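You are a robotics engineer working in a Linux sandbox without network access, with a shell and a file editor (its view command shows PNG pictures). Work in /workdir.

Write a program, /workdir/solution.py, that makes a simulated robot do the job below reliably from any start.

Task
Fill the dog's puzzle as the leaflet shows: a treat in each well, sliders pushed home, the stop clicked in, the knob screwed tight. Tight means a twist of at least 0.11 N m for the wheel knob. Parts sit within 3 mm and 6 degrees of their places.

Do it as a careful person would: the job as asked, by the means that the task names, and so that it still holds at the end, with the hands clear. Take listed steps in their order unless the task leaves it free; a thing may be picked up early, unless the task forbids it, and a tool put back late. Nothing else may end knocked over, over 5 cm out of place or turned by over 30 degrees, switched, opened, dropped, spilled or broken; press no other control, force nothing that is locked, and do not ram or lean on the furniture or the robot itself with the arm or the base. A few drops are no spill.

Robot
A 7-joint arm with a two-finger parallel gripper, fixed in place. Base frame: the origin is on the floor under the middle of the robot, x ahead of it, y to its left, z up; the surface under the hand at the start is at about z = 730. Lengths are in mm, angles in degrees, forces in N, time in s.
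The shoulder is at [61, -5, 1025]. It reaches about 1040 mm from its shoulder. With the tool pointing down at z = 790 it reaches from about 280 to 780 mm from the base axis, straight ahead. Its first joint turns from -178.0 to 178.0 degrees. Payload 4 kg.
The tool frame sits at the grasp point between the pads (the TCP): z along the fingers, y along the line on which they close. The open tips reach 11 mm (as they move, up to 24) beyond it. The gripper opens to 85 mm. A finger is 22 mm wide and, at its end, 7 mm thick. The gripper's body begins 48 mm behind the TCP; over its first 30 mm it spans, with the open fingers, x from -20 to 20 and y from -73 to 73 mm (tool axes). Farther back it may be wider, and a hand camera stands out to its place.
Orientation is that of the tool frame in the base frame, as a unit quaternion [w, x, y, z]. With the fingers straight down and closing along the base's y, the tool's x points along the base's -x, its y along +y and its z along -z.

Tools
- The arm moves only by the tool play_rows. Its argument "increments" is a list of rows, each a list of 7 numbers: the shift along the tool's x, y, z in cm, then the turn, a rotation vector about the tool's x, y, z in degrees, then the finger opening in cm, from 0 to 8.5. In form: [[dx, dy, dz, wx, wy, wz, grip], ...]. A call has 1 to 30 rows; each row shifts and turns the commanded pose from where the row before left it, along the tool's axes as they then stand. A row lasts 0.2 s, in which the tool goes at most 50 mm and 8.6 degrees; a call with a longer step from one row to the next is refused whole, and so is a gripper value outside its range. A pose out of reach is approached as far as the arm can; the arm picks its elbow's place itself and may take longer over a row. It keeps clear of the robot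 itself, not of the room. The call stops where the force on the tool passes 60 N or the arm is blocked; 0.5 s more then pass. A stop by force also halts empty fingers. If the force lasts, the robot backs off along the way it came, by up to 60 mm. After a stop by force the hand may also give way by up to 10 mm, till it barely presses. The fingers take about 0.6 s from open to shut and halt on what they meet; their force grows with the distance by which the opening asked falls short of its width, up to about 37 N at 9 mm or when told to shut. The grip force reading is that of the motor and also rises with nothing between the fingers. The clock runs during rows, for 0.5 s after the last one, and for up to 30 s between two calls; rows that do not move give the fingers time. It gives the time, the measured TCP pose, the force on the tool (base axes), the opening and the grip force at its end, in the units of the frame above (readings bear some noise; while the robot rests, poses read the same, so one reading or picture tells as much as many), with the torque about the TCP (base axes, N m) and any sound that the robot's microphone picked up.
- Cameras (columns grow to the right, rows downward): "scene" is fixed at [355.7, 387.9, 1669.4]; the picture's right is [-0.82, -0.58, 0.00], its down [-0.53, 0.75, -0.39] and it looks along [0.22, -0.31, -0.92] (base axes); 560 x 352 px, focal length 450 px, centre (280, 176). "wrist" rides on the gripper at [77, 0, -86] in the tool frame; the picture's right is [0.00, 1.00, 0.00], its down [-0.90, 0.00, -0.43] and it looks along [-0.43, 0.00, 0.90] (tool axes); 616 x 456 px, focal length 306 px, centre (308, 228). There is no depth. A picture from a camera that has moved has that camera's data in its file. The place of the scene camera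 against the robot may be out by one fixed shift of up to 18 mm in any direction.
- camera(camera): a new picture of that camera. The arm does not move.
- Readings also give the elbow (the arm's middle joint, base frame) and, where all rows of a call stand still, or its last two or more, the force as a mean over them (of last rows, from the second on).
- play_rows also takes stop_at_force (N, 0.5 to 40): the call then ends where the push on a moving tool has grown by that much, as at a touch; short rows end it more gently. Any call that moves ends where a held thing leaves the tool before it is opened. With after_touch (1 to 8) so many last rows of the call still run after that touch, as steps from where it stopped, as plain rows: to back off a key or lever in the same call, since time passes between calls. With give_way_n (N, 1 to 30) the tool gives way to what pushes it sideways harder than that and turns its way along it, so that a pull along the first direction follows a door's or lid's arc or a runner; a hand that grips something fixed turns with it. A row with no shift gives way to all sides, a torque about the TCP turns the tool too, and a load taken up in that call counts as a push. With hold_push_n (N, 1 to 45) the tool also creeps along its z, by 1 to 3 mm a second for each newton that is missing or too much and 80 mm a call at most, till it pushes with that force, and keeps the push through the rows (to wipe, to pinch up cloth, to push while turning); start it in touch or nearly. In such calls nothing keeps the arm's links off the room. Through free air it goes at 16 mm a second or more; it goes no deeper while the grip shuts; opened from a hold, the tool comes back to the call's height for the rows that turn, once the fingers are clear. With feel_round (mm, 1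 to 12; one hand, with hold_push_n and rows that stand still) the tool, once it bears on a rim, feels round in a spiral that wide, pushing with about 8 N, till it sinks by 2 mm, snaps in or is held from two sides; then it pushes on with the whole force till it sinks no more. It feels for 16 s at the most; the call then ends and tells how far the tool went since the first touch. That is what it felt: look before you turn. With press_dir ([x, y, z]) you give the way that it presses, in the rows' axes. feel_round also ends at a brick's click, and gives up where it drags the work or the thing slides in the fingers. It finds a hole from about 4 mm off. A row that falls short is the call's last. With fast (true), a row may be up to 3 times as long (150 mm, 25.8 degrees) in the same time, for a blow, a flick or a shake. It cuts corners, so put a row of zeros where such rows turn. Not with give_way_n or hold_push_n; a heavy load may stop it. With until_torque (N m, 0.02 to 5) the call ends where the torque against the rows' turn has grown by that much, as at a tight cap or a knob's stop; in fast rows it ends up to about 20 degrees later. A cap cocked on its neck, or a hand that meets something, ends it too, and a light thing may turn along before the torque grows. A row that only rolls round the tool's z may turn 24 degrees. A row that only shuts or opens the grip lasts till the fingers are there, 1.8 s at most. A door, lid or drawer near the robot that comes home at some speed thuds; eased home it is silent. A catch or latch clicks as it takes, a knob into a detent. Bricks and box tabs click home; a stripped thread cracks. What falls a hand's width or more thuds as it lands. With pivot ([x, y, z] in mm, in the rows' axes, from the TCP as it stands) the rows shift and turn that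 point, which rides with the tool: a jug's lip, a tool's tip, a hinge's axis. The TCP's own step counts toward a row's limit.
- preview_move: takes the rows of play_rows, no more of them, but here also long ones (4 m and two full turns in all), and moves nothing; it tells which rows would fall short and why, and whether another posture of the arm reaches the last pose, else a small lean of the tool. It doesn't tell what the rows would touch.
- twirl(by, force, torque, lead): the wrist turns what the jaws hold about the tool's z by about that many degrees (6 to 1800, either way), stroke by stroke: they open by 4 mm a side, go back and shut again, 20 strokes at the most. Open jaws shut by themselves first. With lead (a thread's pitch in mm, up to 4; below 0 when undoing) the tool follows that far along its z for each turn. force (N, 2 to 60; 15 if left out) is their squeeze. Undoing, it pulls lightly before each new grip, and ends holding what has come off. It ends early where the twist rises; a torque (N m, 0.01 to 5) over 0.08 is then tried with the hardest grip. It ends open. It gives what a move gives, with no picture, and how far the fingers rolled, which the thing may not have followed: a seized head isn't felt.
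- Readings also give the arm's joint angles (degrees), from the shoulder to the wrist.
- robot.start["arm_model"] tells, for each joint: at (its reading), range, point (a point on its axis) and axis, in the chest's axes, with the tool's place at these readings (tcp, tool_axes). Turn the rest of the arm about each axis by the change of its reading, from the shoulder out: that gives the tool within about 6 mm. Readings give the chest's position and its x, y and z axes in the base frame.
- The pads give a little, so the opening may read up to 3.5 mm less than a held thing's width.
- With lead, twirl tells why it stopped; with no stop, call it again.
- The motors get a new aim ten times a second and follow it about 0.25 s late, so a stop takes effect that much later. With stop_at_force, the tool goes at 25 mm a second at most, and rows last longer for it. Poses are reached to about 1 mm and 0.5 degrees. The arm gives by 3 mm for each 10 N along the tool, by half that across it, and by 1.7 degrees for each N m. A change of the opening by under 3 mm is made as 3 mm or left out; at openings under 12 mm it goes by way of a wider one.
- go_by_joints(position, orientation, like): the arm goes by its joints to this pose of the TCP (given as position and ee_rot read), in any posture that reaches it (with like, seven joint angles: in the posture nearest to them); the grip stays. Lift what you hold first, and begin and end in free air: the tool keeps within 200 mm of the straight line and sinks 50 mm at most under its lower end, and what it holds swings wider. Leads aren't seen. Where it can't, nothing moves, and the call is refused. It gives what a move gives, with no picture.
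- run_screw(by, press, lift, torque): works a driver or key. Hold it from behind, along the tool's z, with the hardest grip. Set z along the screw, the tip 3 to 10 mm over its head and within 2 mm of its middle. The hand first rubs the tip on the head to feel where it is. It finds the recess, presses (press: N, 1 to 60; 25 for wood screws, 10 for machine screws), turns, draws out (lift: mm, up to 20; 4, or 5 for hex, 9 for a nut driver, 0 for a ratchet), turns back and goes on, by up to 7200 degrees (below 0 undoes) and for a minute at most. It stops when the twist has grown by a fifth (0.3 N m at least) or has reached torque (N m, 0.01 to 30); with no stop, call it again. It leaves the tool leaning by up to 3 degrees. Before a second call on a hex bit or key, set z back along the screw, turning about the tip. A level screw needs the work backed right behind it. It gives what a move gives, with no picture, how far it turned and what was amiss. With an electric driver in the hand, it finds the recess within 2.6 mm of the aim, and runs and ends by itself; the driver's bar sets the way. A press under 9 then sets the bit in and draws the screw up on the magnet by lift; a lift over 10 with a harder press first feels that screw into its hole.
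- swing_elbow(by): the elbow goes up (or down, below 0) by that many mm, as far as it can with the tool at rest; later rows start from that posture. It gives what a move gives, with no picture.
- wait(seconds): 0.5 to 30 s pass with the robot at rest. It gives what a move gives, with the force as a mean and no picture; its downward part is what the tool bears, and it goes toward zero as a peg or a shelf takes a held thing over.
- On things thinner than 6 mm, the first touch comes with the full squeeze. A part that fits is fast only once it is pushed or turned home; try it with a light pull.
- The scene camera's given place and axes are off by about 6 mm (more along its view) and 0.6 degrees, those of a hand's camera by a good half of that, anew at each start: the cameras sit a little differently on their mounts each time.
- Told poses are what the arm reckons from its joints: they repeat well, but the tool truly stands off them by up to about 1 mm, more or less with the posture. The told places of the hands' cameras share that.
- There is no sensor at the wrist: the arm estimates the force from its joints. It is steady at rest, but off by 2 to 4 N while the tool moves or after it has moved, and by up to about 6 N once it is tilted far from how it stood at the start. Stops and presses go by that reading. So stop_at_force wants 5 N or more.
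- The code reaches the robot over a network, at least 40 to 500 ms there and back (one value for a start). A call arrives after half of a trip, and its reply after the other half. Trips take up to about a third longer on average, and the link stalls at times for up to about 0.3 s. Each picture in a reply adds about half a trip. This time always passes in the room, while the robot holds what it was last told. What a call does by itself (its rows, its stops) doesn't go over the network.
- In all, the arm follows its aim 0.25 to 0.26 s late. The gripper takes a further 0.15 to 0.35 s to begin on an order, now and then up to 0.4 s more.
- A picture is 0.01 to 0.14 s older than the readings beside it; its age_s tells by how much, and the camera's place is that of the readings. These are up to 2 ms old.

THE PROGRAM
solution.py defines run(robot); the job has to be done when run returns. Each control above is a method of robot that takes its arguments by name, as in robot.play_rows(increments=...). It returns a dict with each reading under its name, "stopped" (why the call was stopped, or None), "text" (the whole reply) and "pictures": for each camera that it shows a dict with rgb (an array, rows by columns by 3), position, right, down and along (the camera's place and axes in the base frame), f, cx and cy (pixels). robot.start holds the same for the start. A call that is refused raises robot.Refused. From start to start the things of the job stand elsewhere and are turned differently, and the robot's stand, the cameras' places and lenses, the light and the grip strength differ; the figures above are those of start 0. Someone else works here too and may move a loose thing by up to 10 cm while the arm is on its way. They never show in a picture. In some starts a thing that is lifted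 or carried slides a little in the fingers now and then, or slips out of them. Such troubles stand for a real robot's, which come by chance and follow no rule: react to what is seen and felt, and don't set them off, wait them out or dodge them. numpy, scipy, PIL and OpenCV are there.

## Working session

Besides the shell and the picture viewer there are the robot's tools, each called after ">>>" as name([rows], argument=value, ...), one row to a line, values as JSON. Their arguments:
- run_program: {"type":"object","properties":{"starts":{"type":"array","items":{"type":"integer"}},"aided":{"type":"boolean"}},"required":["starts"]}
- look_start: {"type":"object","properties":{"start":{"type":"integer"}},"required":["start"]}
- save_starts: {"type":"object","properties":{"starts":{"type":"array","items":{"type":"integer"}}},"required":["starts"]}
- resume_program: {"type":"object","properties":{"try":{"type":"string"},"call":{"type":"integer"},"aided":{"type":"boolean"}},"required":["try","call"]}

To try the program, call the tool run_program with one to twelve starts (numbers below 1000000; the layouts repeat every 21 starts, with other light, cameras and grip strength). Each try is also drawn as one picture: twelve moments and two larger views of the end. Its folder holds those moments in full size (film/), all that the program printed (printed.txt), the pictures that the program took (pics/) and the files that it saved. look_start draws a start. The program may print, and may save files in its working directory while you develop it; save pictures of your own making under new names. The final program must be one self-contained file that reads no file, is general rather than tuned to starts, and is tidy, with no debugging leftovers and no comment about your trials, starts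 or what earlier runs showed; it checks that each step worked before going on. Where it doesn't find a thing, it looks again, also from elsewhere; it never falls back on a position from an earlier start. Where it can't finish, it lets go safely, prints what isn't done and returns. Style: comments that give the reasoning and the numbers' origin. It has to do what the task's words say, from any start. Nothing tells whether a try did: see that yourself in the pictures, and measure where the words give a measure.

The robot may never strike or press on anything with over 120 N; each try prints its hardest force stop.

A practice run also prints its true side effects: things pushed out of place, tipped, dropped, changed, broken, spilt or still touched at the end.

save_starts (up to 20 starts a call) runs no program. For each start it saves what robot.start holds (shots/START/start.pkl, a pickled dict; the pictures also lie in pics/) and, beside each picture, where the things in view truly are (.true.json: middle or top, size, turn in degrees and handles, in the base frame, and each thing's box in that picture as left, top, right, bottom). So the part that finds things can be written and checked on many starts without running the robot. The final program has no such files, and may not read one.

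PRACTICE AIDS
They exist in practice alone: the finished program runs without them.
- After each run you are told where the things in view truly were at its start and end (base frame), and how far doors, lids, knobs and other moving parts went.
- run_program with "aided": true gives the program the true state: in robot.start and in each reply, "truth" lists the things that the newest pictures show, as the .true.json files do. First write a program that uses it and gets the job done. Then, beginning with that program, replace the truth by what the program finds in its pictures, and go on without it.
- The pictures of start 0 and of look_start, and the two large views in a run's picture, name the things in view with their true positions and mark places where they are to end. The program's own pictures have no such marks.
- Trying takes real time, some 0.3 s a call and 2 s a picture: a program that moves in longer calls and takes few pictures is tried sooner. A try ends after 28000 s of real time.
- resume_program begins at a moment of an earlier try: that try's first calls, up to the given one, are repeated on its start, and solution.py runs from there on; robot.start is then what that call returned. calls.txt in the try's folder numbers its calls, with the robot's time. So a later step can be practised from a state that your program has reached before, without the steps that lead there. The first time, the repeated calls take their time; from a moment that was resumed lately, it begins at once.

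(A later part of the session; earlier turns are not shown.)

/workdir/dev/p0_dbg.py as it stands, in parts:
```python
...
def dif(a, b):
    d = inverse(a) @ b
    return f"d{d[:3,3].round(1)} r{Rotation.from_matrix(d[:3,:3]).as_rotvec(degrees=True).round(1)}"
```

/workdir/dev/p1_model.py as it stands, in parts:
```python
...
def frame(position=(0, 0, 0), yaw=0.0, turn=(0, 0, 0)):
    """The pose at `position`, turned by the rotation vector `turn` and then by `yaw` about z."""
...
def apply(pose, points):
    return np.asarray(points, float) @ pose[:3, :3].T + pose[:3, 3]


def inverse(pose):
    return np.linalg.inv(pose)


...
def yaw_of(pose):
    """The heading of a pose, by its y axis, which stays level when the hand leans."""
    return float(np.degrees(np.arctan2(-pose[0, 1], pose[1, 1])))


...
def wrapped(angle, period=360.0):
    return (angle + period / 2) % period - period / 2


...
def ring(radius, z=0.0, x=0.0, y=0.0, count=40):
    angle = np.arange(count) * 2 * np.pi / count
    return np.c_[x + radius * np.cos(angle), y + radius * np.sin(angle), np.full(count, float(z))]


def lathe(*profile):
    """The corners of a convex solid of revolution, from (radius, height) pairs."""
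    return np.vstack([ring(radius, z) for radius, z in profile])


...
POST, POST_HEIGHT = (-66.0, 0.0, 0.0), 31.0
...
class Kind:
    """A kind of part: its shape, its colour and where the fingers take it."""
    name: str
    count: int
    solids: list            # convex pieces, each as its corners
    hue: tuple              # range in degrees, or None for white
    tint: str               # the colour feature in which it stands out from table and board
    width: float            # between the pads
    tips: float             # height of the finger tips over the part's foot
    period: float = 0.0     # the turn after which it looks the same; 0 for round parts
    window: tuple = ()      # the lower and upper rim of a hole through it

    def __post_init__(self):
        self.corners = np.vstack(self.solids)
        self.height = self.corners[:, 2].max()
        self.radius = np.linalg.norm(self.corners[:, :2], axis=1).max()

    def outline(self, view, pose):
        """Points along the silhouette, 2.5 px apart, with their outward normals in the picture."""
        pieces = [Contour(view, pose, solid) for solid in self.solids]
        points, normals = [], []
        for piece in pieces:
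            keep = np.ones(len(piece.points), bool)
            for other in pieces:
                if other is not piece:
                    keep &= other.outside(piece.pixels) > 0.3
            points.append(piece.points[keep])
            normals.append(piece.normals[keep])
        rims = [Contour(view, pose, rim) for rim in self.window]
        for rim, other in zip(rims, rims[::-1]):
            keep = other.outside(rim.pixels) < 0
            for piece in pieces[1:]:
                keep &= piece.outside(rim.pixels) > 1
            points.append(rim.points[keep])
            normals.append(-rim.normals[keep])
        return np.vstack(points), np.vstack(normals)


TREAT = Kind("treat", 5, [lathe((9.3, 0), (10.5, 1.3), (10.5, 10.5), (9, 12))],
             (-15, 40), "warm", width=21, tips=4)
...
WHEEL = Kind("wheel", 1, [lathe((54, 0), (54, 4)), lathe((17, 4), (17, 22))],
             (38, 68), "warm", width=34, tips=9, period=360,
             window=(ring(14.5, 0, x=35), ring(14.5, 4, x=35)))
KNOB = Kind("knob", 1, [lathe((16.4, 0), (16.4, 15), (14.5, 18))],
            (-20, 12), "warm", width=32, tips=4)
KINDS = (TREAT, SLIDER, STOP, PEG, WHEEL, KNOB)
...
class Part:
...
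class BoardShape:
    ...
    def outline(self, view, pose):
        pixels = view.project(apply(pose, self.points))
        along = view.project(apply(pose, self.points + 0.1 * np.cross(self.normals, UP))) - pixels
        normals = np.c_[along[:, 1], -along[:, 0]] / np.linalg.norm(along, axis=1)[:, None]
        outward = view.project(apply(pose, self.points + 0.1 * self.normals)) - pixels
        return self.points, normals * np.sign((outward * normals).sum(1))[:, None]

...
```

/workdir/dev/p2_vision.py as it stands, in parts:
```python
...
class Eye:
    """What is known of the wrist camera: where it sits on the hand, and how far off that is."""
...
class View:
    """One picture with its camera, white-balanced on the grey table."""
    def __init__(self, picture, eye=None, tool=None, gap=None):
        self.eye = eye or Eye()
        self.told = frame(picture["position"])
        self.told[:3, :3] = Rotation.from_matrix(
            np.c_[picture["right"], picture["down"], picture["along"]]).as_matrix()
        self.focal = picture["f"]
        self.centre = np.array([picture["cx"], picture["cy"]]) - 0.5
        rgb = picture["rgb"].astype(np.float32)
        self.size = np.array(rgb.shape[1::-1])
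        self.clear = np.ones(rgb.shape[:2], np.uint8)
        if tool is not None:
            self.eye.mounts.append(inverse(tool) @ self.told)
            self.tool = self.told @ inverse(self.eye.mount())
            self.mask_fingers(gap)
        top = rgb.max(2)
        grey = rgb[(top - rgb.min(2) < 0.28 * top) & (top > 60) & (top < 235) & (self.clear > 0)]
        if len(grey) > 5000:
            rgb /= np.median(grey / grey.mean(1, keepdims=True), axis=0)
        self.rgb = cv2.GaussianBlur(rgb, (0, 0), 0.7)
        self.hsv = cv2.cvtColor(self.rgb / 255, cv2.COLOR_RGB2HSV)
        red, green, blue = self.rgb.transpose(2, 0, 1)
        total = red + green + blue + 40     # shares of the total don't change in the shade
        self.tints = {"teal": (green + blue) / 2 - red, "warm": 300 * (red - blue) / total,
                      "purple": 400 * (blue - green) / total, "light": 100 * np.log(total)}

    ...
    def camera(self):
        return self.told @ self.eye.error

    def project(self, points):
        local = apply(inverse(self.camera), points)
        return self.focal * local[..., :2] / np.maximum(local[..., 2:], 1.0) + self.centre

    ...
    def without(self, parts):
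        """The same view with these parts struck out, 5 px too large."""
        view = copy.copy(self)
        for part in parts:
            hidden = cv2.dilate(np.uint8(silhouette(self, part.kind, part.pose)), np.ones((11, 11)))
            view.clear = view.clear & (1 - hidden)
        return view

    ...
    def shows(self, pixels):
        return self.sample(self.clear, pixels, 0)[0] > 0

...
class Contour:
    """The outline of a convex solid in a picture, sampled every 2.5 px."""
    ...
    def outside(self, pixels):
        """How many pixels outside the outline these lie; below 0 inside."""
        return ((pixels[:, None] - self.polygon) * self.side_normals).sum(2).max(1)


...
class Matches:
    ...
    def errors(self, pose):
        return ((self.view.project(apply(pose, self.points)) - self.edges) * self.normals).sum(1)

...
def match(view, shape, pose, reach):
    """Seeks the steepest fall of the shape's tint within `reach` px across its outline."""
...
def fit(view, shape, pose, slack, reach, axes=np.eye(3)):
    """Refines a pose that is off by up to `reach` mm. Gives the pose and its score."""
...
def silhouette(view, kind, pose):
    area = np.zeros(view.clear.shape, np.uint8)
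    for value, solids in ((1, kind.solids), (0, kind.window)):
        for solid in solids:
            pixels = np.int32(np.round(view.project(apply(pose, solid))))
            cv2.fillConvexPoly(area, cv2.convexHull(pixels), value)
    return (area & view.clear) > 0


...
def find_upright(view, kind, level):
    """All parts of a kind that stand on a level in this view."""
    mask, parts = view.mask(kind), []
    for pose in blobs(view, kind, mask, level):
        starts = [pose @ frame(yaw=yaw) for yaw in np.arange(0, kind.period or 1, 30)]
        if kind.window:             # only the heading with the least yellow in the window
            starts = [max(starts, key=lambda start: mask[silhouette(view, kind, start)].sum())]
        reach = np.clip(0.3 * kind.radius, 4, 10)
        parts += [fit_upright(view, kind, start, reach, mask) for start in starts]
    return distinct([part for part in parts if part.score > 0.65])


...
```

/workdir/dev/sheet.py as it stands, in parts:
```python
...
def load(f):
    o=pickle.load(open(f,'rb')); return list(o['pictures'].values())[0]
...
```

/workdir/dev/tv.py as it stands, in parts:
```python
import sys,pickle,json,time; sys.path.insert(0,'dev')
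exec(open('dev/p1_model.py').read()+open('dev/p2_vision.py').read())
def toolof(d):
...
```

View /workdir/runs/007_start0/film.png

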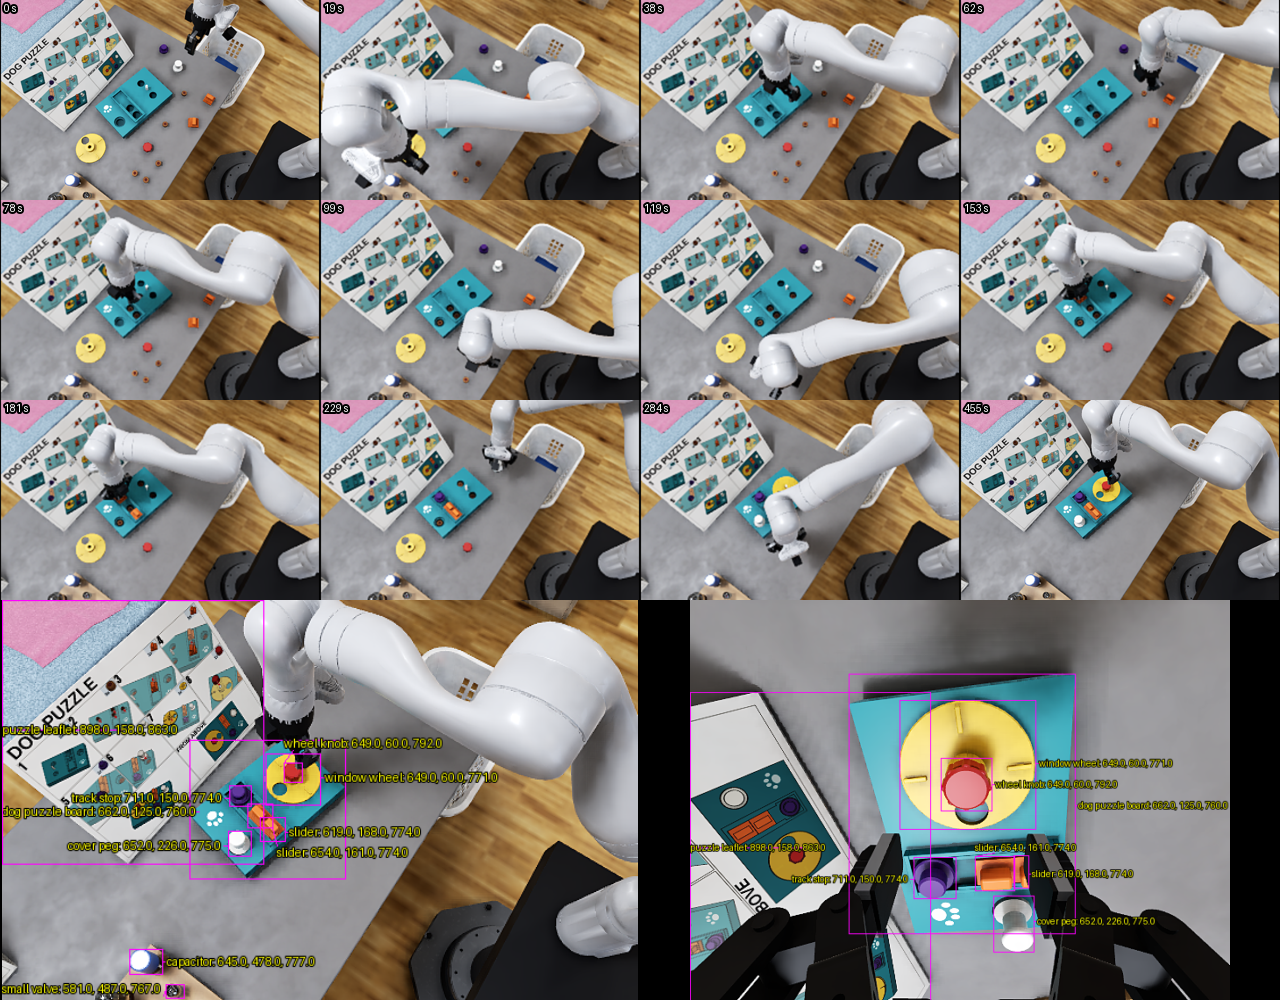

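```bash
cd /workdir && awk 'NR>=1' runs/007_start0/log.txt | grep '^    #' | sed -n '25,38p;107,118p;147,157p;169,174p;186,190p;203,210p' | cut -c1-420; ls -la --time-style=full-iso runs/007_start0 | head -20; ls -la --time-style=full-iso runs/007_start0/pics/*.png | awk '{print $7,$9}' | cut -c1-8,40- | tr '\n' ' '; head -5 runs/007_start0/calls.txt | cut -c1-200; cat runs/007_start0/printed.txt | head
```

```text
    #25 picture
    #26 t46.0 [512.2, 130.9, 773.1] y90.2 l-0.0 F[0.1, 1.8, -0.1] Tz0.05 w37.3 0.1 J16,-90  
    #27 t47.3 [511.9, 130.7, 759.0] y90.2 l0.1 F[0.7, 2.6, -0.4] Tz0.03 w37.6 0.0 J15,-90  
    #28 t48.7 [511.8, 130.7, 758.8] y90.2 l0.1 F[0.6, 2.6, -0.4] Tz0.03 w20.3 10.4 J15,-90  mean force: [0.57, 2.59, -0.4]
    #29 picture
    #30 t50.1 [511.6, 130.6, 815.7] y90.2 l0.2 F[0.1, 0.1, -2.3] Tz0.05 w20.3 10.6 J18,-91  
    #31 t52.2 [619.7, 167.2, 815.3] y88.2 l0.2 F[1.0, -0.1, 0.0] Tz0.18 w20.3 10.4 J19,-96  
    #32 picture
    #33 t53.4 [617.9, 167.4, 807.2] y88.2 l-0.1 F[1.5, -0.6, 0.3] Tz0.18 w20.3 10.4 J19,-96  
    #34 t54.4 [620.0, 167.6, 803.5] y87.7 l-0.6 F[1.2, -0.5, 0.2] Tz-0.02 w20.3 10.2 J19,-97  
    #35 t55.7 [618.8, 168.0, 797.4] y88.2 l0.2 F[1.0, -0.4, -0.7] Tz0.03 w20.3 10.5 J19,-96  
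    #36 t57.1 [618.8, 167.9, 797.5] y88.2 l0.2 F[1.0, -0.5, -0.6] Tz0.03 w28.4 0.0 J19,-96  mean force: [0.99, -0.46, -0.65]
    #37 t58.7 [618.8, 167.6, 872.3] y88.2 l0.2 F[-0.2, 0.0, -0.2] Tz0.08 w28.4 0.0 J20,-98  
    #38 picture
    #107 t141.8 [427.7, 63.4, 768.1] y122.8 l0.2 F[0.3, 0.3, 0.2] Tz-0.05 w28.4 0.1 J6,-59  
    #108 t143.6 [427.9, 63.4, 768.3] y122.4 l0.1 F[0.4, 0.1, 0.1] Tz0.01 w14.0 36.9 J6,-59  mean force: [0.42, 0.16, 0.12]
    #109 picture
    #110 t144.9 [427.6, 63.2, 825.0] y122.3 l0.1 F[-0.3, 0.1, -0.5] Tz0.03 w14.0 36.1 J6,-62  
    #111 t148.5 [711.0, 147.7, 823.8] y167.4 l-0.1 F[-0.1, -0.7, -0.7] Tz0.02 w14.0 36.7 J-4,-27  
    #112 picture
    #113 t149.9 [710.6, 148.5, 814.0] y166.4 l-0.1 F[0.3, -0.8, -0.7] Tz0.06 w14.0 36.6 J-3,-28  
    #114 t150.8 [710.3, 147.3, 811.0] y166.6 l-0.5 F[-0.2, -0.4, -1.0] Tz0.0 w14.0 36.4 J-3,-28  
    #115 t153.2 [710.3, 147.8, 798.3] y166.6 l0.1 F[-1.4, -1.1, 4.8] Tz-0.06 w14.0 36.8 J-3,-28  
    #116 t158.8 [618.3, 167.2, 798.6] y166.7 l-0.4 F[3.8, -1.5, 4.4] Tz0.09 w14.0 36.3 J-3,-32  
    #117 t160.4 [618.3, 167.2, 798.5] y166.7 l-0.4 F[0.1, -0.3, -0.6] Tz0.02 w23.9 0.0 J-3,-32  mean force: [0.25, -0.3, -0.44]
    #118 t162.0 [615.9, 168.9, 870.1] y166.7 l0.4 F[0.0, -1.7, -0.7] Tz0.03 w23.9 0.1 J-3,-32  
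    #147 t205.6 [709.3, 148.8, 815.0] y-41.7 l4.4 F[0.7, 0.6, -0.5] Tz-0.02 w25.6 35.3 J-33,107  
    #148 t206.6 [709.4, 148.7, 813.1] y-42.2 l4.0 F[0.9, 0.4, -0.1] Tz0.02 w25.6 35.2 J-34,107  
    #149 t208.7 [708.4, 149.0, 801.2] y-41.7 l4.0 F[0.3, 0.9, -9.6] Tz-0.13 w25.6 34.4 J-33,107 TOUCH heard: snap
    #150 t210.3 [709.5, 149.0, 801.5] y-41.7 l3.8 F[1.6, 0.1, -6.5] Tz-0.05 w25.6 34.7 J-33,107  mean force: [0.83, -0.13, -6.79]
    #151 t211.8 [709.8, 149.1, 799.7] y-41.7 l4.0 F[3.7, 0.3, -5.1] Tz-0.05 w25.6 35.2 J-33,107  mean force: [3.7, 0.26, -5.1]
    #152 t213.4 [710.2, 149.5, 798.8] y-41.7 l4.2 F[4.0, 0.8, -1.5] Tz-0.03 w25.6 34.3 J-33,107  mean force: [3.95, 0.86, -1.51]
    #153 t215.0 [710.1, 149.5, 798.8] y-41.7 l4.3 F[3.0, 0.5, 3.8] Tz-0.05 w25.6 35.0 J-33,107  mean force: [2.89, 0.35, 3.88]
    #154 t216.6 [710.1, 149.5, 798.8] y-41.7 l4.4 F[1.0, 0.0, 8.0] Tz-0.05 w25.6 34.6 J-33,107  mean force: [1.0, -0.05, 7.92]
    #155 t217.8 [710.1, 149.5, 799.6] y-41.9 l4.5 F[-0.3, -0.3, -9.7] Tz-0.12 w25.6 34.4 J-33,107  mean force: [1.2, 0.16, -8.09]
    #156 t220.2 [711.0, 149.9, 799.3] y-41.8 l4.2 F[1.0, 0.2, -0.2] Tz0.02 w35.3 0.1 J-33,107  mean force: [0.87, 0.15, -0.48]
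    #157 t221.8 [710.5, 150.9, 879.9] y-41.8 l4.2 F[0.5, -0.8, -0.7] Tz0.08 w35.3 0.1 J-34,110  
    #169 t237.3 [653.6, 224.7, 813.0] y-71.8 l0.6 F[0.5, 0.5, -0.4] Tz-0.05 w29.2 28.8 J-27,73  
    #170 t238.3 [653.7, 224.7, 810.8] y-71.8 l0.6 F[0.9, 0.5, -0.6] Tz0.01 w29.2 29.1 J-27,73  
    #171 t240.9 [654.8, 224.8, 802.1] y-71.4 l0.2 F[0.1, 0.1, 0.1] Tz-0.17 w29.2 29.1 J-27,74 TOUCH 
    #172 t251.6 [651.5, 223.3, 802.8] y-71.1 l-0.1 F[0.3, 0.5, 0.9] Tz0.06 w29.2 29.1 J-27,73 stopped in row 3: it sank and bears again, or is held from two sides; the commanded pose is now the measured one mean force: [-1.27, 0.68, 7.35] | the tool went since the first touch: [-3.2, -1.5, 0.5]
    #173 t252.9 [651.5, 223.2, 802.7] y-71.0 l-0.2 F[0.0, 0.2, 0.2] Tz0.06 w39.2 0.2 J-27,73  mean force: [0.11, 0.37, 0.3]
    #174 t254.5 [651.3, 223.4, 877.5] y-71.0 l-0.1 F[0.6, -0.8, -0.2] Tz-0.07 w39.2 0.1 J-29,75  
    #186 t269.9 [652.4, 59.1, 828.4] y-7.3 l-4.2 F[0.0, -0.6, -1.1] Tz0.0 w32.0 28.8 J-41,147  
    #187 t270.9 [651.5, 59.9, 824.8] y-7.3 l-4.2 F[0.2, -1.1, -1.2] Tz-0.02 w32.0 28.6 J-40,147  
    #188 t275.4 [651.9, 59.3, 793.4] y-7.5 l-4.2 F[-0.4, 0.1, -0.5] Tz0.08 w32.0 29.2 J-40,146 TOUCH 
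    #189 t276.8 [652.7, 59.8, 793.2] y-7.5 l-4.2 F[0.5, 0.0, -1.0] Tz0.08 w41.9 0.0 J-40,146  mean force: [0.36, 0.04, -0.87]
    #190 t278.4 [651.9, 59.6, 868.5] y-7.3 l-3.9 F[0.5, 0.8, 0.1] Tz0.01 w41.9 0.1 J-41,148  
    #203 t293.2 [648.6, 61.2, 823.6] y-51.6 l0.4 F[-0.3, 0.2, -0.8] Tz0.01 w31.7 30.9 J-32,104  
    #204 t295.1 [649.2, 60.3, 818.1] y-51.2 l0.6 F[0.0, 0.1, -0.1] Tz-0.06 w31.1 30.7 J-31,104 TOUCH 
    #205 t344.9 [648.7, 59.6, 814.9] y128.7 l-0.8 F[0.7, 0.3, 0.0] Tz-0.01 w47.2 0.0 J12,-49  mean force: [0.89, 0.33, -0.07] | fingers rolled: 720.0 | strokes: 5
    #206 t406.4 [648.9, 60.0, 812.9] y128.8 l-0.3 F[0.2, -0.5, -0.6] Tz0.12 w47.2 0.1 J11,-49  mean force: [0.34, -0.25, -0.63] | fingers rolled: 720.0 | strokes: 6
    #207 t451.4 [648.9, 60.5, 811.6] y71.6 l1.2 F[0.6, 0.1, 1.0] Tz0.09 w46.8 0.1 J26,-97 the twist at the wrist rose to the torque asked for mean force: [0.58, 0.12, 0.98] | fingers rolled: 452.0 | strokes: 5 | stopped: the twist at the wrist rose to the torque asked for
    #208 t452.8 [648.9, 60.5, 811.6] y71.6 l1.2 F[0.6, 0.1, 1.0] Tz0.09 w56.9 0.0 J26,-97  mean force: [0.59, 0.09, 0.95]
    #209 t454.4 [648.5, 60.4, 886.7] y71.6 l1.2 F[0.3, 0.9, -1.2] Tz0.05 w56.9 0.1 J28,-99  
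    #210 picture
total 1920
drwxr-xr-x 4 agent agent    4096 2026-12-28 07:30:29.179015089 +0000 .
drwxr-xr-x 8 agent agent    4096 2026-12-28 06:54:35.334924244 +0000 ..
-rw-r--r-- 1 agent agent    4261 1970-01-01 00:00:00.000000000 +0000 calls.txt
drwxr-xr-x 2 agent agent    4096 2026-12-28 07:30:29.151015088 +0000 film
-rw-r--r-- 1 agent agent 1823168 1970-01-01 00:00:00.000000000 +0000 film.png
-rw-r--r-- 1 agent agent   24978 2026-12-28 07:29:41.235013067 +0000 log.txt
-rw-r--r-- 1 agent agent   25203 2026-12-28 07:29:41.185570082 +0000 looks.pkl
drwxr-xr-x 2 agent agent    4096 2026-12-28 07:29:41.171182641 +0000 pics
-rw-r--r-- 1 agent agent       0 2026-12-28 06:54:35.905045269 +0000 printed.txt
-rw-r--r-- 1 agent agent   52421 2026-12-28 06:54:35.342433426 +0000 solution.py
00:00:00/000_scene.png 00:00:00/000_wrist.png 00:00:00/001_scene.png 00:00:00/006_wrist.png 00:00:00/008_wrist.png 00:00:00/011_wrist.png 00:00:00/014_wrist.png 00:00:00/016_wrist.png 00:00:00/019_wrist.png 00:00:00/023_wrist.png 00:00:00/025_wrist.png 00:00:00/028_wrist.png 00:00:00/032_wrist.png 00:00:00/036_wrist.png 00:00:00/040_wrist.png 00:00:00/047_wrist.png 00:00:00/051_wrist.png 00:00:00/055_wrist.png 00:00:00/059_wrist.png 00:00:00/066_wrist.png 00:00:00/070_wrist.png 00:00:00/075_wrist.png 00:00:00/079_wrist.png 00:00:00/086_wrist.png 00:00:00/090_wrist.png 00:00:00/094_wrist.png 00:00:00/098_wrist.png 00:00:00/105_wrist.png 00:00:00/109_wrist.png 00:00:00/113_wrist.png 00:00:00/117_wrist.png 00:00:00/123_wrist.png 00:00:00/127_wrist.png 00:00:00/132_wrist.png 00:00:00/135_wrist.png 00:00:00/144_wrist.png 00:00:00/147_wrist.png 00:00:00/152_wrist.png 00:00:00/155_wrist.png 00:00:00/163_wrist.png 00:00:00/167_wrist.png 00:00:00/171_wrist.png 00:00:00/174_wrist.png 00:00:00/188_wrist.png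 00:00:00/191_wrist.png 00:00:00/196_wrist.png 00:00:00/199_wrist.png 00:00:00/207_wrist.png 00:00:00/210_wrist.png 00:00:00/214_wrist.png 00:00:00/218_wrist.png 00:00:00/224_wrist.png 00:00:00/227_wrist.png 00:00:00/232_wrist.png 00:00:00/235_wrist.png 00:00:00/247_wrist.png 1 0.1 s camera
2 1.1 s play_rows
3 5.7 s go_by_joints
4 6.7 s play_rows
5 6.7 s camera
```

```bash
cd /workdir && cat > dev/rl.py <<'E'
"""replay helpers for a run folder"""
import sys,pickle,json,glob,os
exec(open('dev/p1_model.py').read()+open('dev/p2_vision.py').read())
K={k.name:k for k in KINDS}
def looks(run):
    d=glob.glob(f'runs/{run}*')[0]
    L=pickle.load(open(d+'/looks.pkl','rb')); fs=[f for f in sorted(glob.glob(d+'/pics/*_wrist.png')) if not os.path.basename(f).startswith('000_')]
    fs=fs[-len(L):]
    for r,f in zip(L,fs): r['file']=f
    return {r['call']:r for r in L}
def pic(f):
    j=json.load(open(f[:-4]+'.json')); j=dict(j); j['rgb']=cv2.imread(f)[...,::-1].copy(); return j
def views(L,calls=None):
    eye=Eye(); eye.error=L[max(L)]['error']; out={}
    for c,r in L.items():
        p=pic(r['file']) if calls is None or c in calls else None
        if p: out[c]=View(p,eye,r['tool'],r['gap'])
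    return out
def draw(view,items,box=None,z=1):
    im=np.clip(view.rgb,0,255).astype(np.uint8).copy()
    im=cv2.resize(im,None,fx=z,fy=z,interpolation=cv2.INTER_CUBIC)
    for shape,pose in items:
        p,n=shape.outline(view,pose); U=view.project(apply(pose,p))
        for u in U[view.shows(U)]: cv2.circle(im,tuple(np.round((u+.5)*z-.5).astype(int)),0,(0,255,0),-1)
    if box is not None:
        x,y,w,h=[int(b*z) for b in box]; im=cv2.getRectSubPix(im,(w,h),(x,y))
    return im
def sheet(ims,cols,out='v/a.png'):
    ims=list(ims)
    while len(ims)%cols: ims.append(ims[0]*0)
    cv2.imwrite(out,np.vstack([np.hstack(ims[k:k+cols]) for k in range(0,len(ims),cols)])[...,::-1])
def label(im,t):
    cv2.putText(im,str(t),(3,14),0,.5,(255,255,0),1); return im
def dif(a, b):
    d = inverse(a) @ b
    return f"d{d[:3,3].round(1)} r{Rotation.from_matrix(d[:3,:3]).as_rotvec(degrees=True).round(1)}"
E
cat runs/007_start0/pics/006_wrist.json | tr -d ' \n'; echo; python3 - <<'E'
exec(open('dev/rl.py').read())
L=looks('007'); C=[29,32,38,70,109,112,119,136,143,146,165,168,175,182,185,191,198,201,86,102]
V=views(L,C); ims=[]
for c in C:
    r=L[c]; v=V[c]
    if r['held']: it=[(K[r['held'][0]],v.tool@r['held'][1])]
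    else: it=[(K[r['fitted'][-1][0]],r['board']@r['fitted'][-1][1])] if r['fitted'] else []
    y=275 if r['held'] else 215
    ims.append(label(draw(v,it if r['held'] else [],(308,y,150,150),2),c))
sheet(ims,5)
E
```

```text
{"position":[579.5,-185.6,1126.4],"right":[-1.0,-0.0008,-0.0064],"down":[-0.0035,0.903,0.4296],"along":[0.0055,0.4296,-0.903],"f":305.9,"cx":308.0,"cy":228.0,"age_s":0.076}
```

View /workdir/v/a.png

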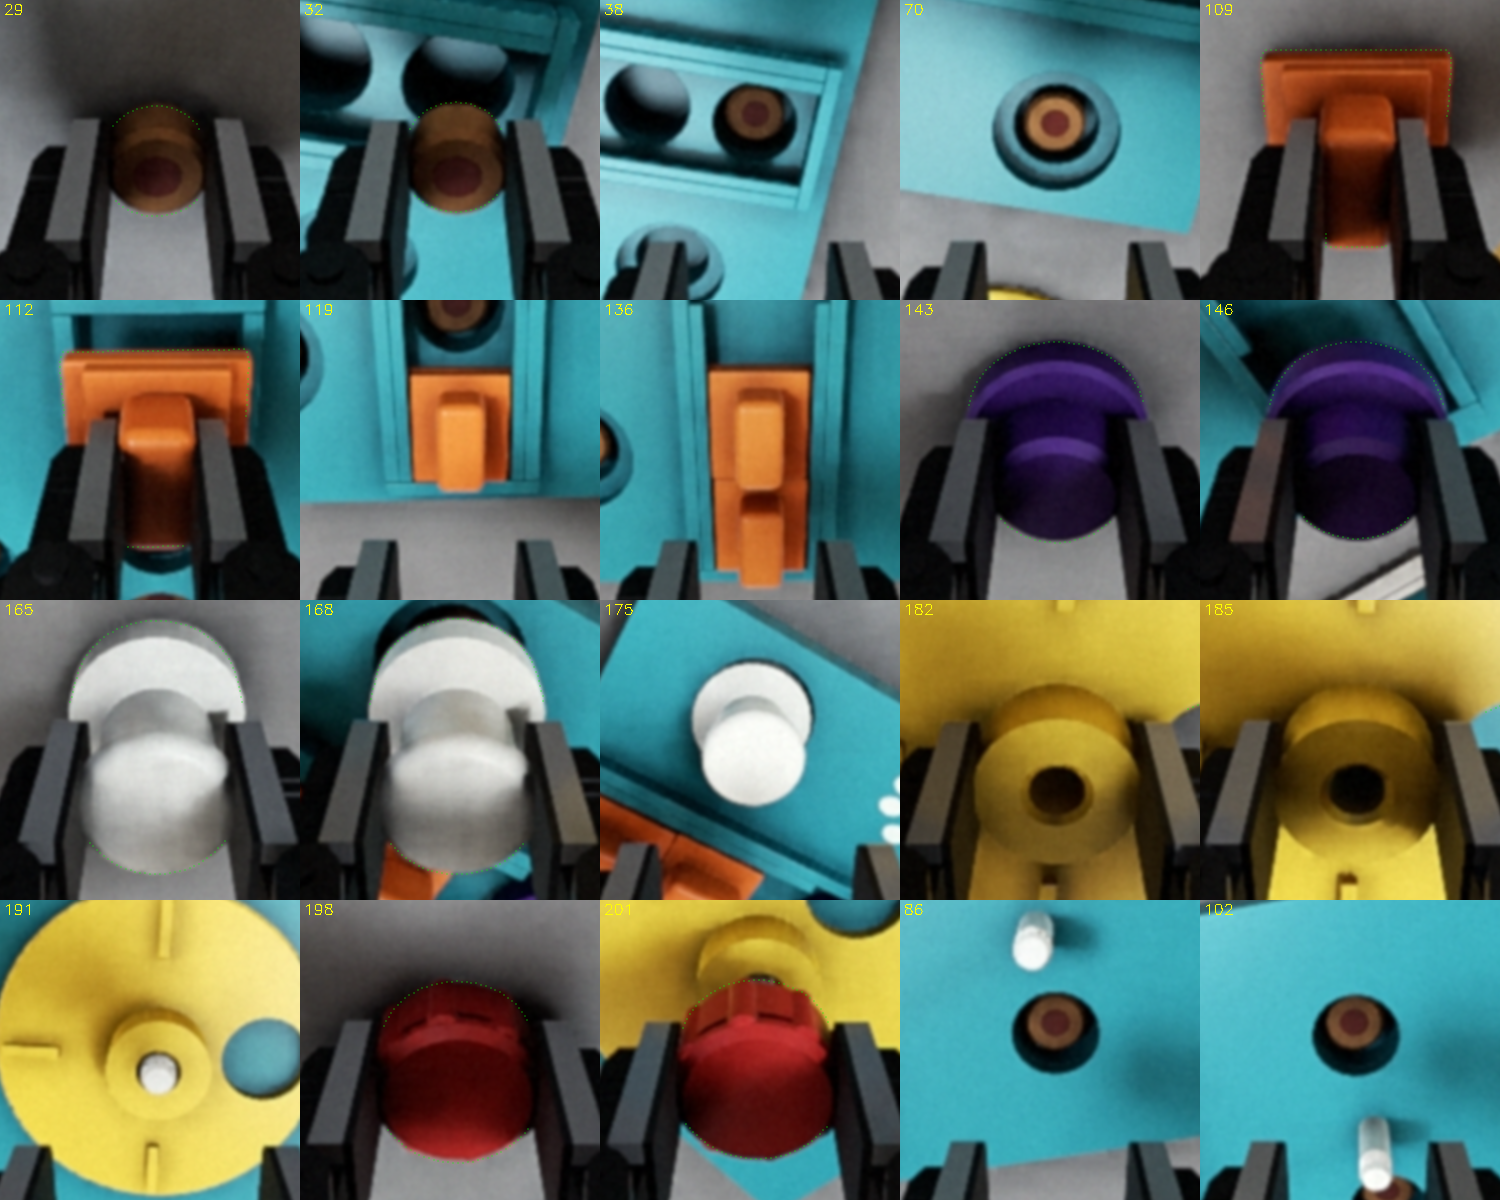

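```bash
cd /workdir && python3 - <<'E'
exec(open('dev/rl.py').read())
import time
L=looks('007'); C=[c for c in L if c<=22]; V=views(L,C)
T=json.load(open('shots/0/pics/000_scene.true.json'))['things']
for k in KINDS:
    tr=[x for x in T if x['name'].endswith(k.name)]
    rows={i:[] for i in range(len(tr))}; false=[]
    t=time.time()
    for c in C:
        for f in find_upright(V[c],k,730):
            e=[np.linalg.norm(f.pose[:2,3]-x['centre'][:2]) for x in tr]; i=int(np.argmin(e))
            ray=f.pose[:3,3]-V[c].camera[:3,3]; ang=np.degrees(np.arccos(-ray[2]/np.linalg.norm(ray))); u=ray[:2]/np.linalg.norm(ray[:2])
            if e[i]<15: rows[i].append(f"{ang:.0f}°:{(f.pose[:2,3]-tr[i]['centre'][:2])@u:+.1f}/{e[i]:.1f}({f.score:.2f})"+(f"y{wrapped(yaw_of(f.pose)-tr[i]['yaw'],k.period):.0f}" if k.period else ''))
            else: false.append(f"{f.pose[:2,3].round()}{f.score:.2f}")
    for i in rows: print(k.name,' '.join(rows[i]))
    print('  false',false,round(time.time()-t,1))
E
```

```text
treat 54°:+5.7/5.7(1.00) 36°:+1.4/1.5(1.00) 12°:+0.4/0.4(0.92) 20°:+0.7/0.8(1.00) 50°:+1.3/1.3(1.00) 52°:+0.6/0.7(1.00)
treat 39°:-1.1/1.1(0.71) 13°:+0.5/0.6(1.00) 41°:+2.6/2.7(0.79) 15°:-0.2/0.5(1.00) 28°:-0.6/0.6(1.00) 37°:-0.6/0.6(0.79) 29°:+1.0/1.0(0.86)
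treat 24°:+0.2/0.7(1.00) 51°:+4.2/4.2(0.83) 32°:+2.4/2.4(0.96) 8°:-0.2/0.9(1.00) 45°:+1.6/1.8(1.00)
treat 50°:+5.2/5.4(0.96) 31°:+2.6/2.6(1.00) 19°:+0.1/0.4(1.00) 31°:+1.4/1.5(1.00) 19°:+0.2/0.4(1.00)
treat 54°:+6.0/6.0(1.00) 37°:+2.6/2.6(1.00) 18°:+0.3/0.3(1.00) 24°:+0.4/0.4(1.00)
  false ['[989.  91.]0.83', '[873. 273.]0.75', '[990. -83.]0.83'] 0.4
slider 27°:+1.0/1.0(1.00)y1 54°:+1.0/1.2(1.00)y-2 39°:+0.6/0.7(1.00)y-0 21°:-0.3/0.3(1.00)y-1
slider 37°:+2.7/2.7(1.00)y-1 21°:+0.4/1.0(1.00)y0 47°:+1.0/1.0(1.00)y1 29°:+0.5/0.5(1.00)y0 44°:+1.2/1.2(0.98)y-0 49°:+1.9/1.9(0.96)y-1 39°:+0.8/0.8(0.99)y1
  false ['[358. 273.]0.88'] 1.5
stop 19°:-0.4/0.5(1.00) 58°:-0.4/0.5(1.00) 44°:-0.9/1.0(1.00) 24°:+1.2/1.3(1.00) 56°:+2.0/2.0(0.98)
  false [] 0.1
cover peg 12°:+0.1/0.6(1.00) 55°:+1.3/1.3(0.79) 39°:+0.9/1.0(0.93) 11°:+1.0/1.1(1.00) 51°:+1.3/1.3(0.88)
  false ['[320. 945.]0.71', '[657. 481.]0.70'] 0.7
wheel 55°:+3.3/3.3(0.89)y5 38°:+1.4/1.5(0.81)y4 21°:+0.4/1.1(0.86)y-5 53°:+1.8/1.8(0.91)y3
  false [] 0.6
knob 47°:-0.3/0.4(0.77) 25°:+1.9/1.9(1.00) 30°:-1.2/1.2(0.90) 10°:+0.2/0.3(1.00) 25°:+0.7/0.7(0.96) 42°:+2.0/2.3(0.83)
  false [] 0.1
```

```bash
cd /workdir && python3 - <<'E'
exec(open('dev/rl.py').read())
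L=looks('007'); C=[178,182,191,210]; V=views(L,C); ims=[]
W=WHEEL
v=V[178]; p=find_upright(v,W,730)[0]; print(yaw_of(p.pose),p.score); ims.append(draw(v,[(W,p.pose)],(308,210,300,250),2))
v=V[182]; ims.append(draw(v,[(W,p.pose)],(308,250,300,250),2))
for c in (191,210):
    v=V[c]; b=L[c]['board']; p,s=fit(v,W,b@frame(POST),(5,5,0,0,0,20),4); print(dif(b@frame(POST),p),s); ims.append(draw(v,[(W,p)],(308,210,300,250),2))
sheet(ims,2)
E
```

```text
-18.34852516032788 0.7991803278688525
d[-0.2  0.1  0. ] r[-0.   0.  -1.4] 0.648068669527897
d[-0.1  1.2  0. ] r[-0.  0. -1.] 0.5765765765765766
```

View /workdir/v/a.png

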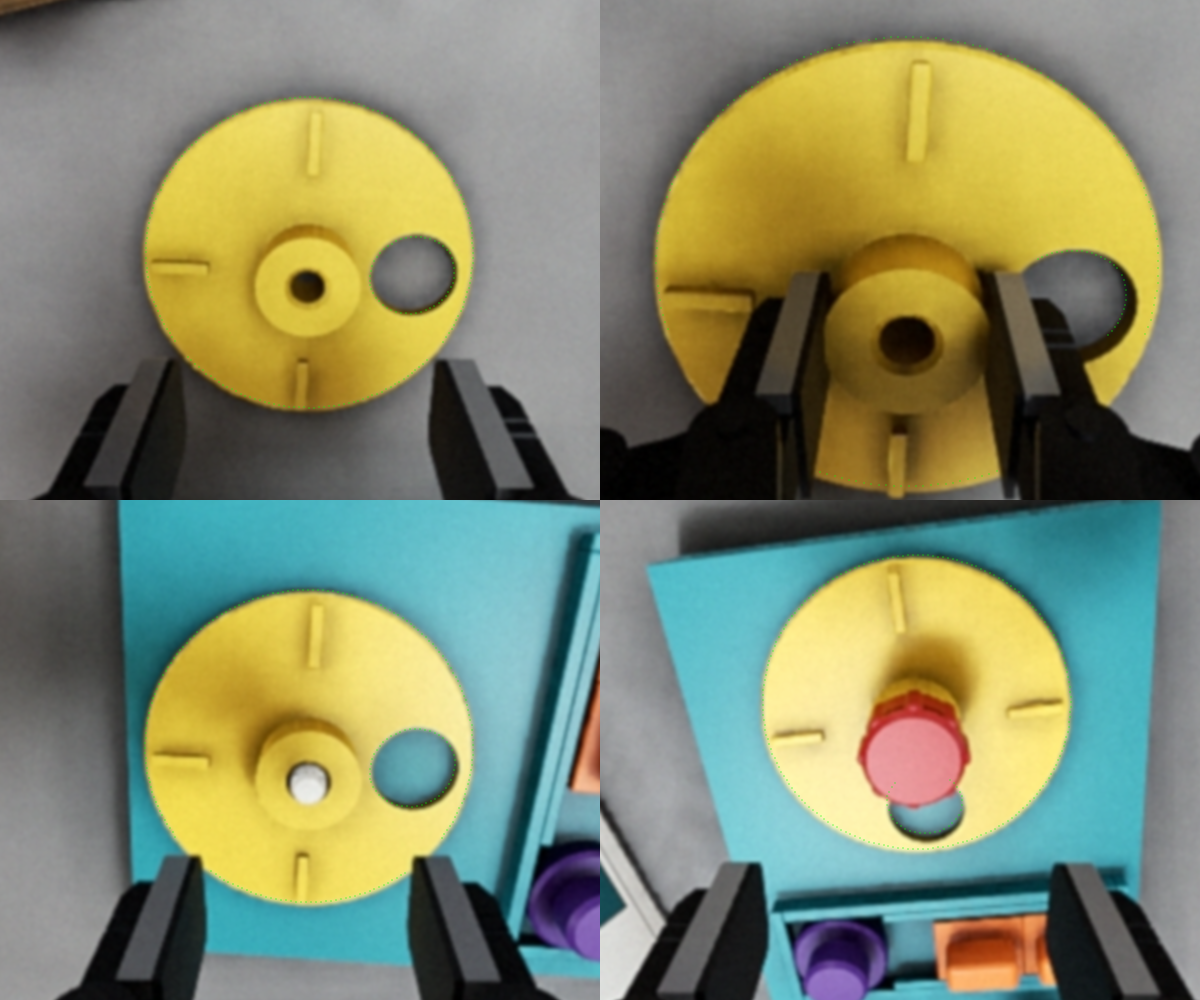

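```bash
cd /workdir && python3 - <<'E'
s=open('dev/p1_model.py').read()
s=s.replace('''    window: tuple = ()      # the lower and upper rim of a hole through it''','''    windows: tuple = ()     # the upper rims of holes through it''')
a=s.index('        rims = [Contour'); b=s.index('        return np.vstack(points), np.vstack(normals)\n\n\nTREAT')
s=s[:a]+'''        for rim in [Contour(view, pose, window) for window in self.windows]:
            keep = pieces[-1].outside(rim.pixels) > 1
            points.append(rim.points[keep])
            normals.append(-rim.normals[keep])
'''+s[b:]
s=s.replace('''(38, 68), "warm", width=34, tips=9, period=360,
             window=(ring(14.5, 0, x=35), ring(14.5, 4, x=35)))''','''(38, 68), "yellow", width=33, tips=10, period=360, windows=(ring(14.5, 4, x=35),))''')
s=s.replace('(-20, 12), "warm"','(-20, 12), "red"')
open('dev/p1_model.py','w').write(s)
s=open('dev/p2_vision.py').read()
s=s.replace('kind.window)','kind.windows)').replace('if kind.window: ','if kind.windows:')
s=s.replace('''        self.tints = {"teal": (green + blue) / 2 - red, "warm": 300 * (red - blue) / total,
''','''        self.tints = {"teal": (green + blue) / 2 - red, "yellow": (red + green) / 2 - blue,
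                      "warm": 300 * (red - blue) / total, "red": 300 * (red - green) / total,
''')
open('dev/p2_vision.py','w').write(s)
E
python3 - <<'E'
exec(open('dev/rl.py').read())
L=looks('007'); C=[c for c in L if c<=22]+[178,182,185,191,210]; V=views(L,C)
for c in C[:-3]:
    for p in find_upright(V[c],WHEEL,730): print(c,p.pose[:2,3].round(1),round(yaw_of(p.pose),1),round(p.score,2))
for R,h,r,x in [(54,4,14.5,35),(53.5,4,14.5,35),(53.5,5,14.5,35),(53.5,5,14.5,36),(53,5,14.5,35),(53,4,14.5,35),(53.5,5,14,35),(53.5,5,15,35),(53.5,6,14.5,35)]:
    W=Kind("wheel",1,[lathe((R,0),(R,h)),lathe((16.5,h),(16.5,22))],(38,68),"yellow",33,10,360,(ring(r,h,x=x),))
    out=[]
    for c in (178,182,191,210):
        v=V[c]; p0=frame((686,360,730),-15) if c<190 else L[c]['board']@frame(POST)
        if c==210: v=v.without([Part(KNOB,L[c]['board']@frame((-66,0,23)))])
        p,s=fit(v,W,p0,(5,5,0,0,0,20),4); m=match(v,W,p,2); e=m.errors(p); w=np.linalg.norm(m.points[:,:2]-(x,0),axis=1)<16
        out.append(f"{s:.2f} y{yaw_of(inverse(p0)@p):+.1f} out{np.median(e[~w]):+.1f}±{e[~w].std():.1f} win{np.median(e[w]):+.1f}±{e[w].std():.1f}")
    print(R,h,r,x,' | '.join(out))
E
```

```text
5 [686.6 364.4] -16.0 1.0
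7 [686.9 362. ] -14.3 1.0
9 [686.4 359.8] -13.3 0.98
11 [686.8 359.5] -16.1 1.0
22 [686.6 362.5] -15.1 1.0
178 [686.3 359.4] -16.0 1.0
54 4 14.5 35 0.99 y-1.0 out-0.5±0.3 win-0.4±0.3 | 0.68 y-1.8 out-0.5±0.8 win+0.1±0.3 | 0.94 y+0.1 out-0.5±0.3 win-0.8±0.3 | 1.00 y+0.6 out-0.5±0.4 win-0.5±0.2
53.5 4 14.5 35 0.67 y-1.9 out-1.0±0.7 win-0.5±0.2 | 0.64 y-2.6 out-1.0±1.1 win+0.0±0.2 | 0.68 y-0.7 out-1.0±0.6 win-0.8±0.3 | 0.61 y+0.7 out-1.0±0.7 win-0.2±0.3
53.5 5 14.5 35 0.82 y-1.5 out-0.8±0.4 win-0.5±0.3 | 0.73 y-2.1 out-0.8±0.8 win-0.0±0.2 | 0.97 y-0.4 out-0.7±0.4 win-0.7±0.3 | 0.81 y+0.4 out-1.0±0.5 win-0.5±0.4
53.5 5 14.5 36 0.86 y-0.8 out-0.9±0.5 win-0.7±0.5 | 0.63 y-1.8 out-0.7±0.9 win-0.3±0.4 | 0.83 y-0.1 out-0.6±0.5 win-0.9±0.6 | 0.81 y+0.1 out-0.9±0.5 win-1.0±0.4
53 5 14.5 35 0.57 y-2.5 out-1.0±0.8 win-0.5±0.3 | 0.53 y-2.9 out-1.0±1.1 win-0.1±0.3 | 0.58 y-1.1 out-1.0±0.8 win-0.9±0.3 | 0.48 y+1.5 out-1.5±0.8 win-0.3±0.4
53 4 14.5 35 0.53 y-2.9 out-1.5±1.0 win-0.5±0.3 | 0.53 y-3.6 out-0.9±1.1 win+0.1±0.2 | 0.54 y-1.6 out-1.4±1.0 win-0.8±0.3 | 0.50 y+0.9 out-1.5±1.0 win+0.1±0.4
53.5 5 14 35 0.92 y-1.0 out-0.8±0.5 win+0.1±0.2 | 0.67 y-1.1 out-0.5±0.9 win+0.1±0.4 | 0.94 y+0.5 out-0.6±0.5 win-0.2±0.3 | 0.81 y+0.8 out-0.9±0.5 win-0.1±0.3
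53.5 5 15 35 0.73 y+0.6 out-0.9±0.4 win-1.0±0.8 | 0.75 y-2.9 out-1.0±0.8 win-0.0±0.4 | 0.85 y-1.5 out-0.7±0.4 win-1.0±0.7 | 0.78 y-0.7 out-1.0±0.5 win-0.5±0.5
53.5 6 14.5 35 0.96 y-1.0 out-0.5±0.3 win-0.9±0.3 | 0.99 y-1.4 out-0.5±0.5 win-0.0±0.3 | 0.94 y-0.1 out-0.4±0.3 win-0.9±0.4 | 0.99 y+0.0 out-0.6±0.3 win-0.9±0.4
```

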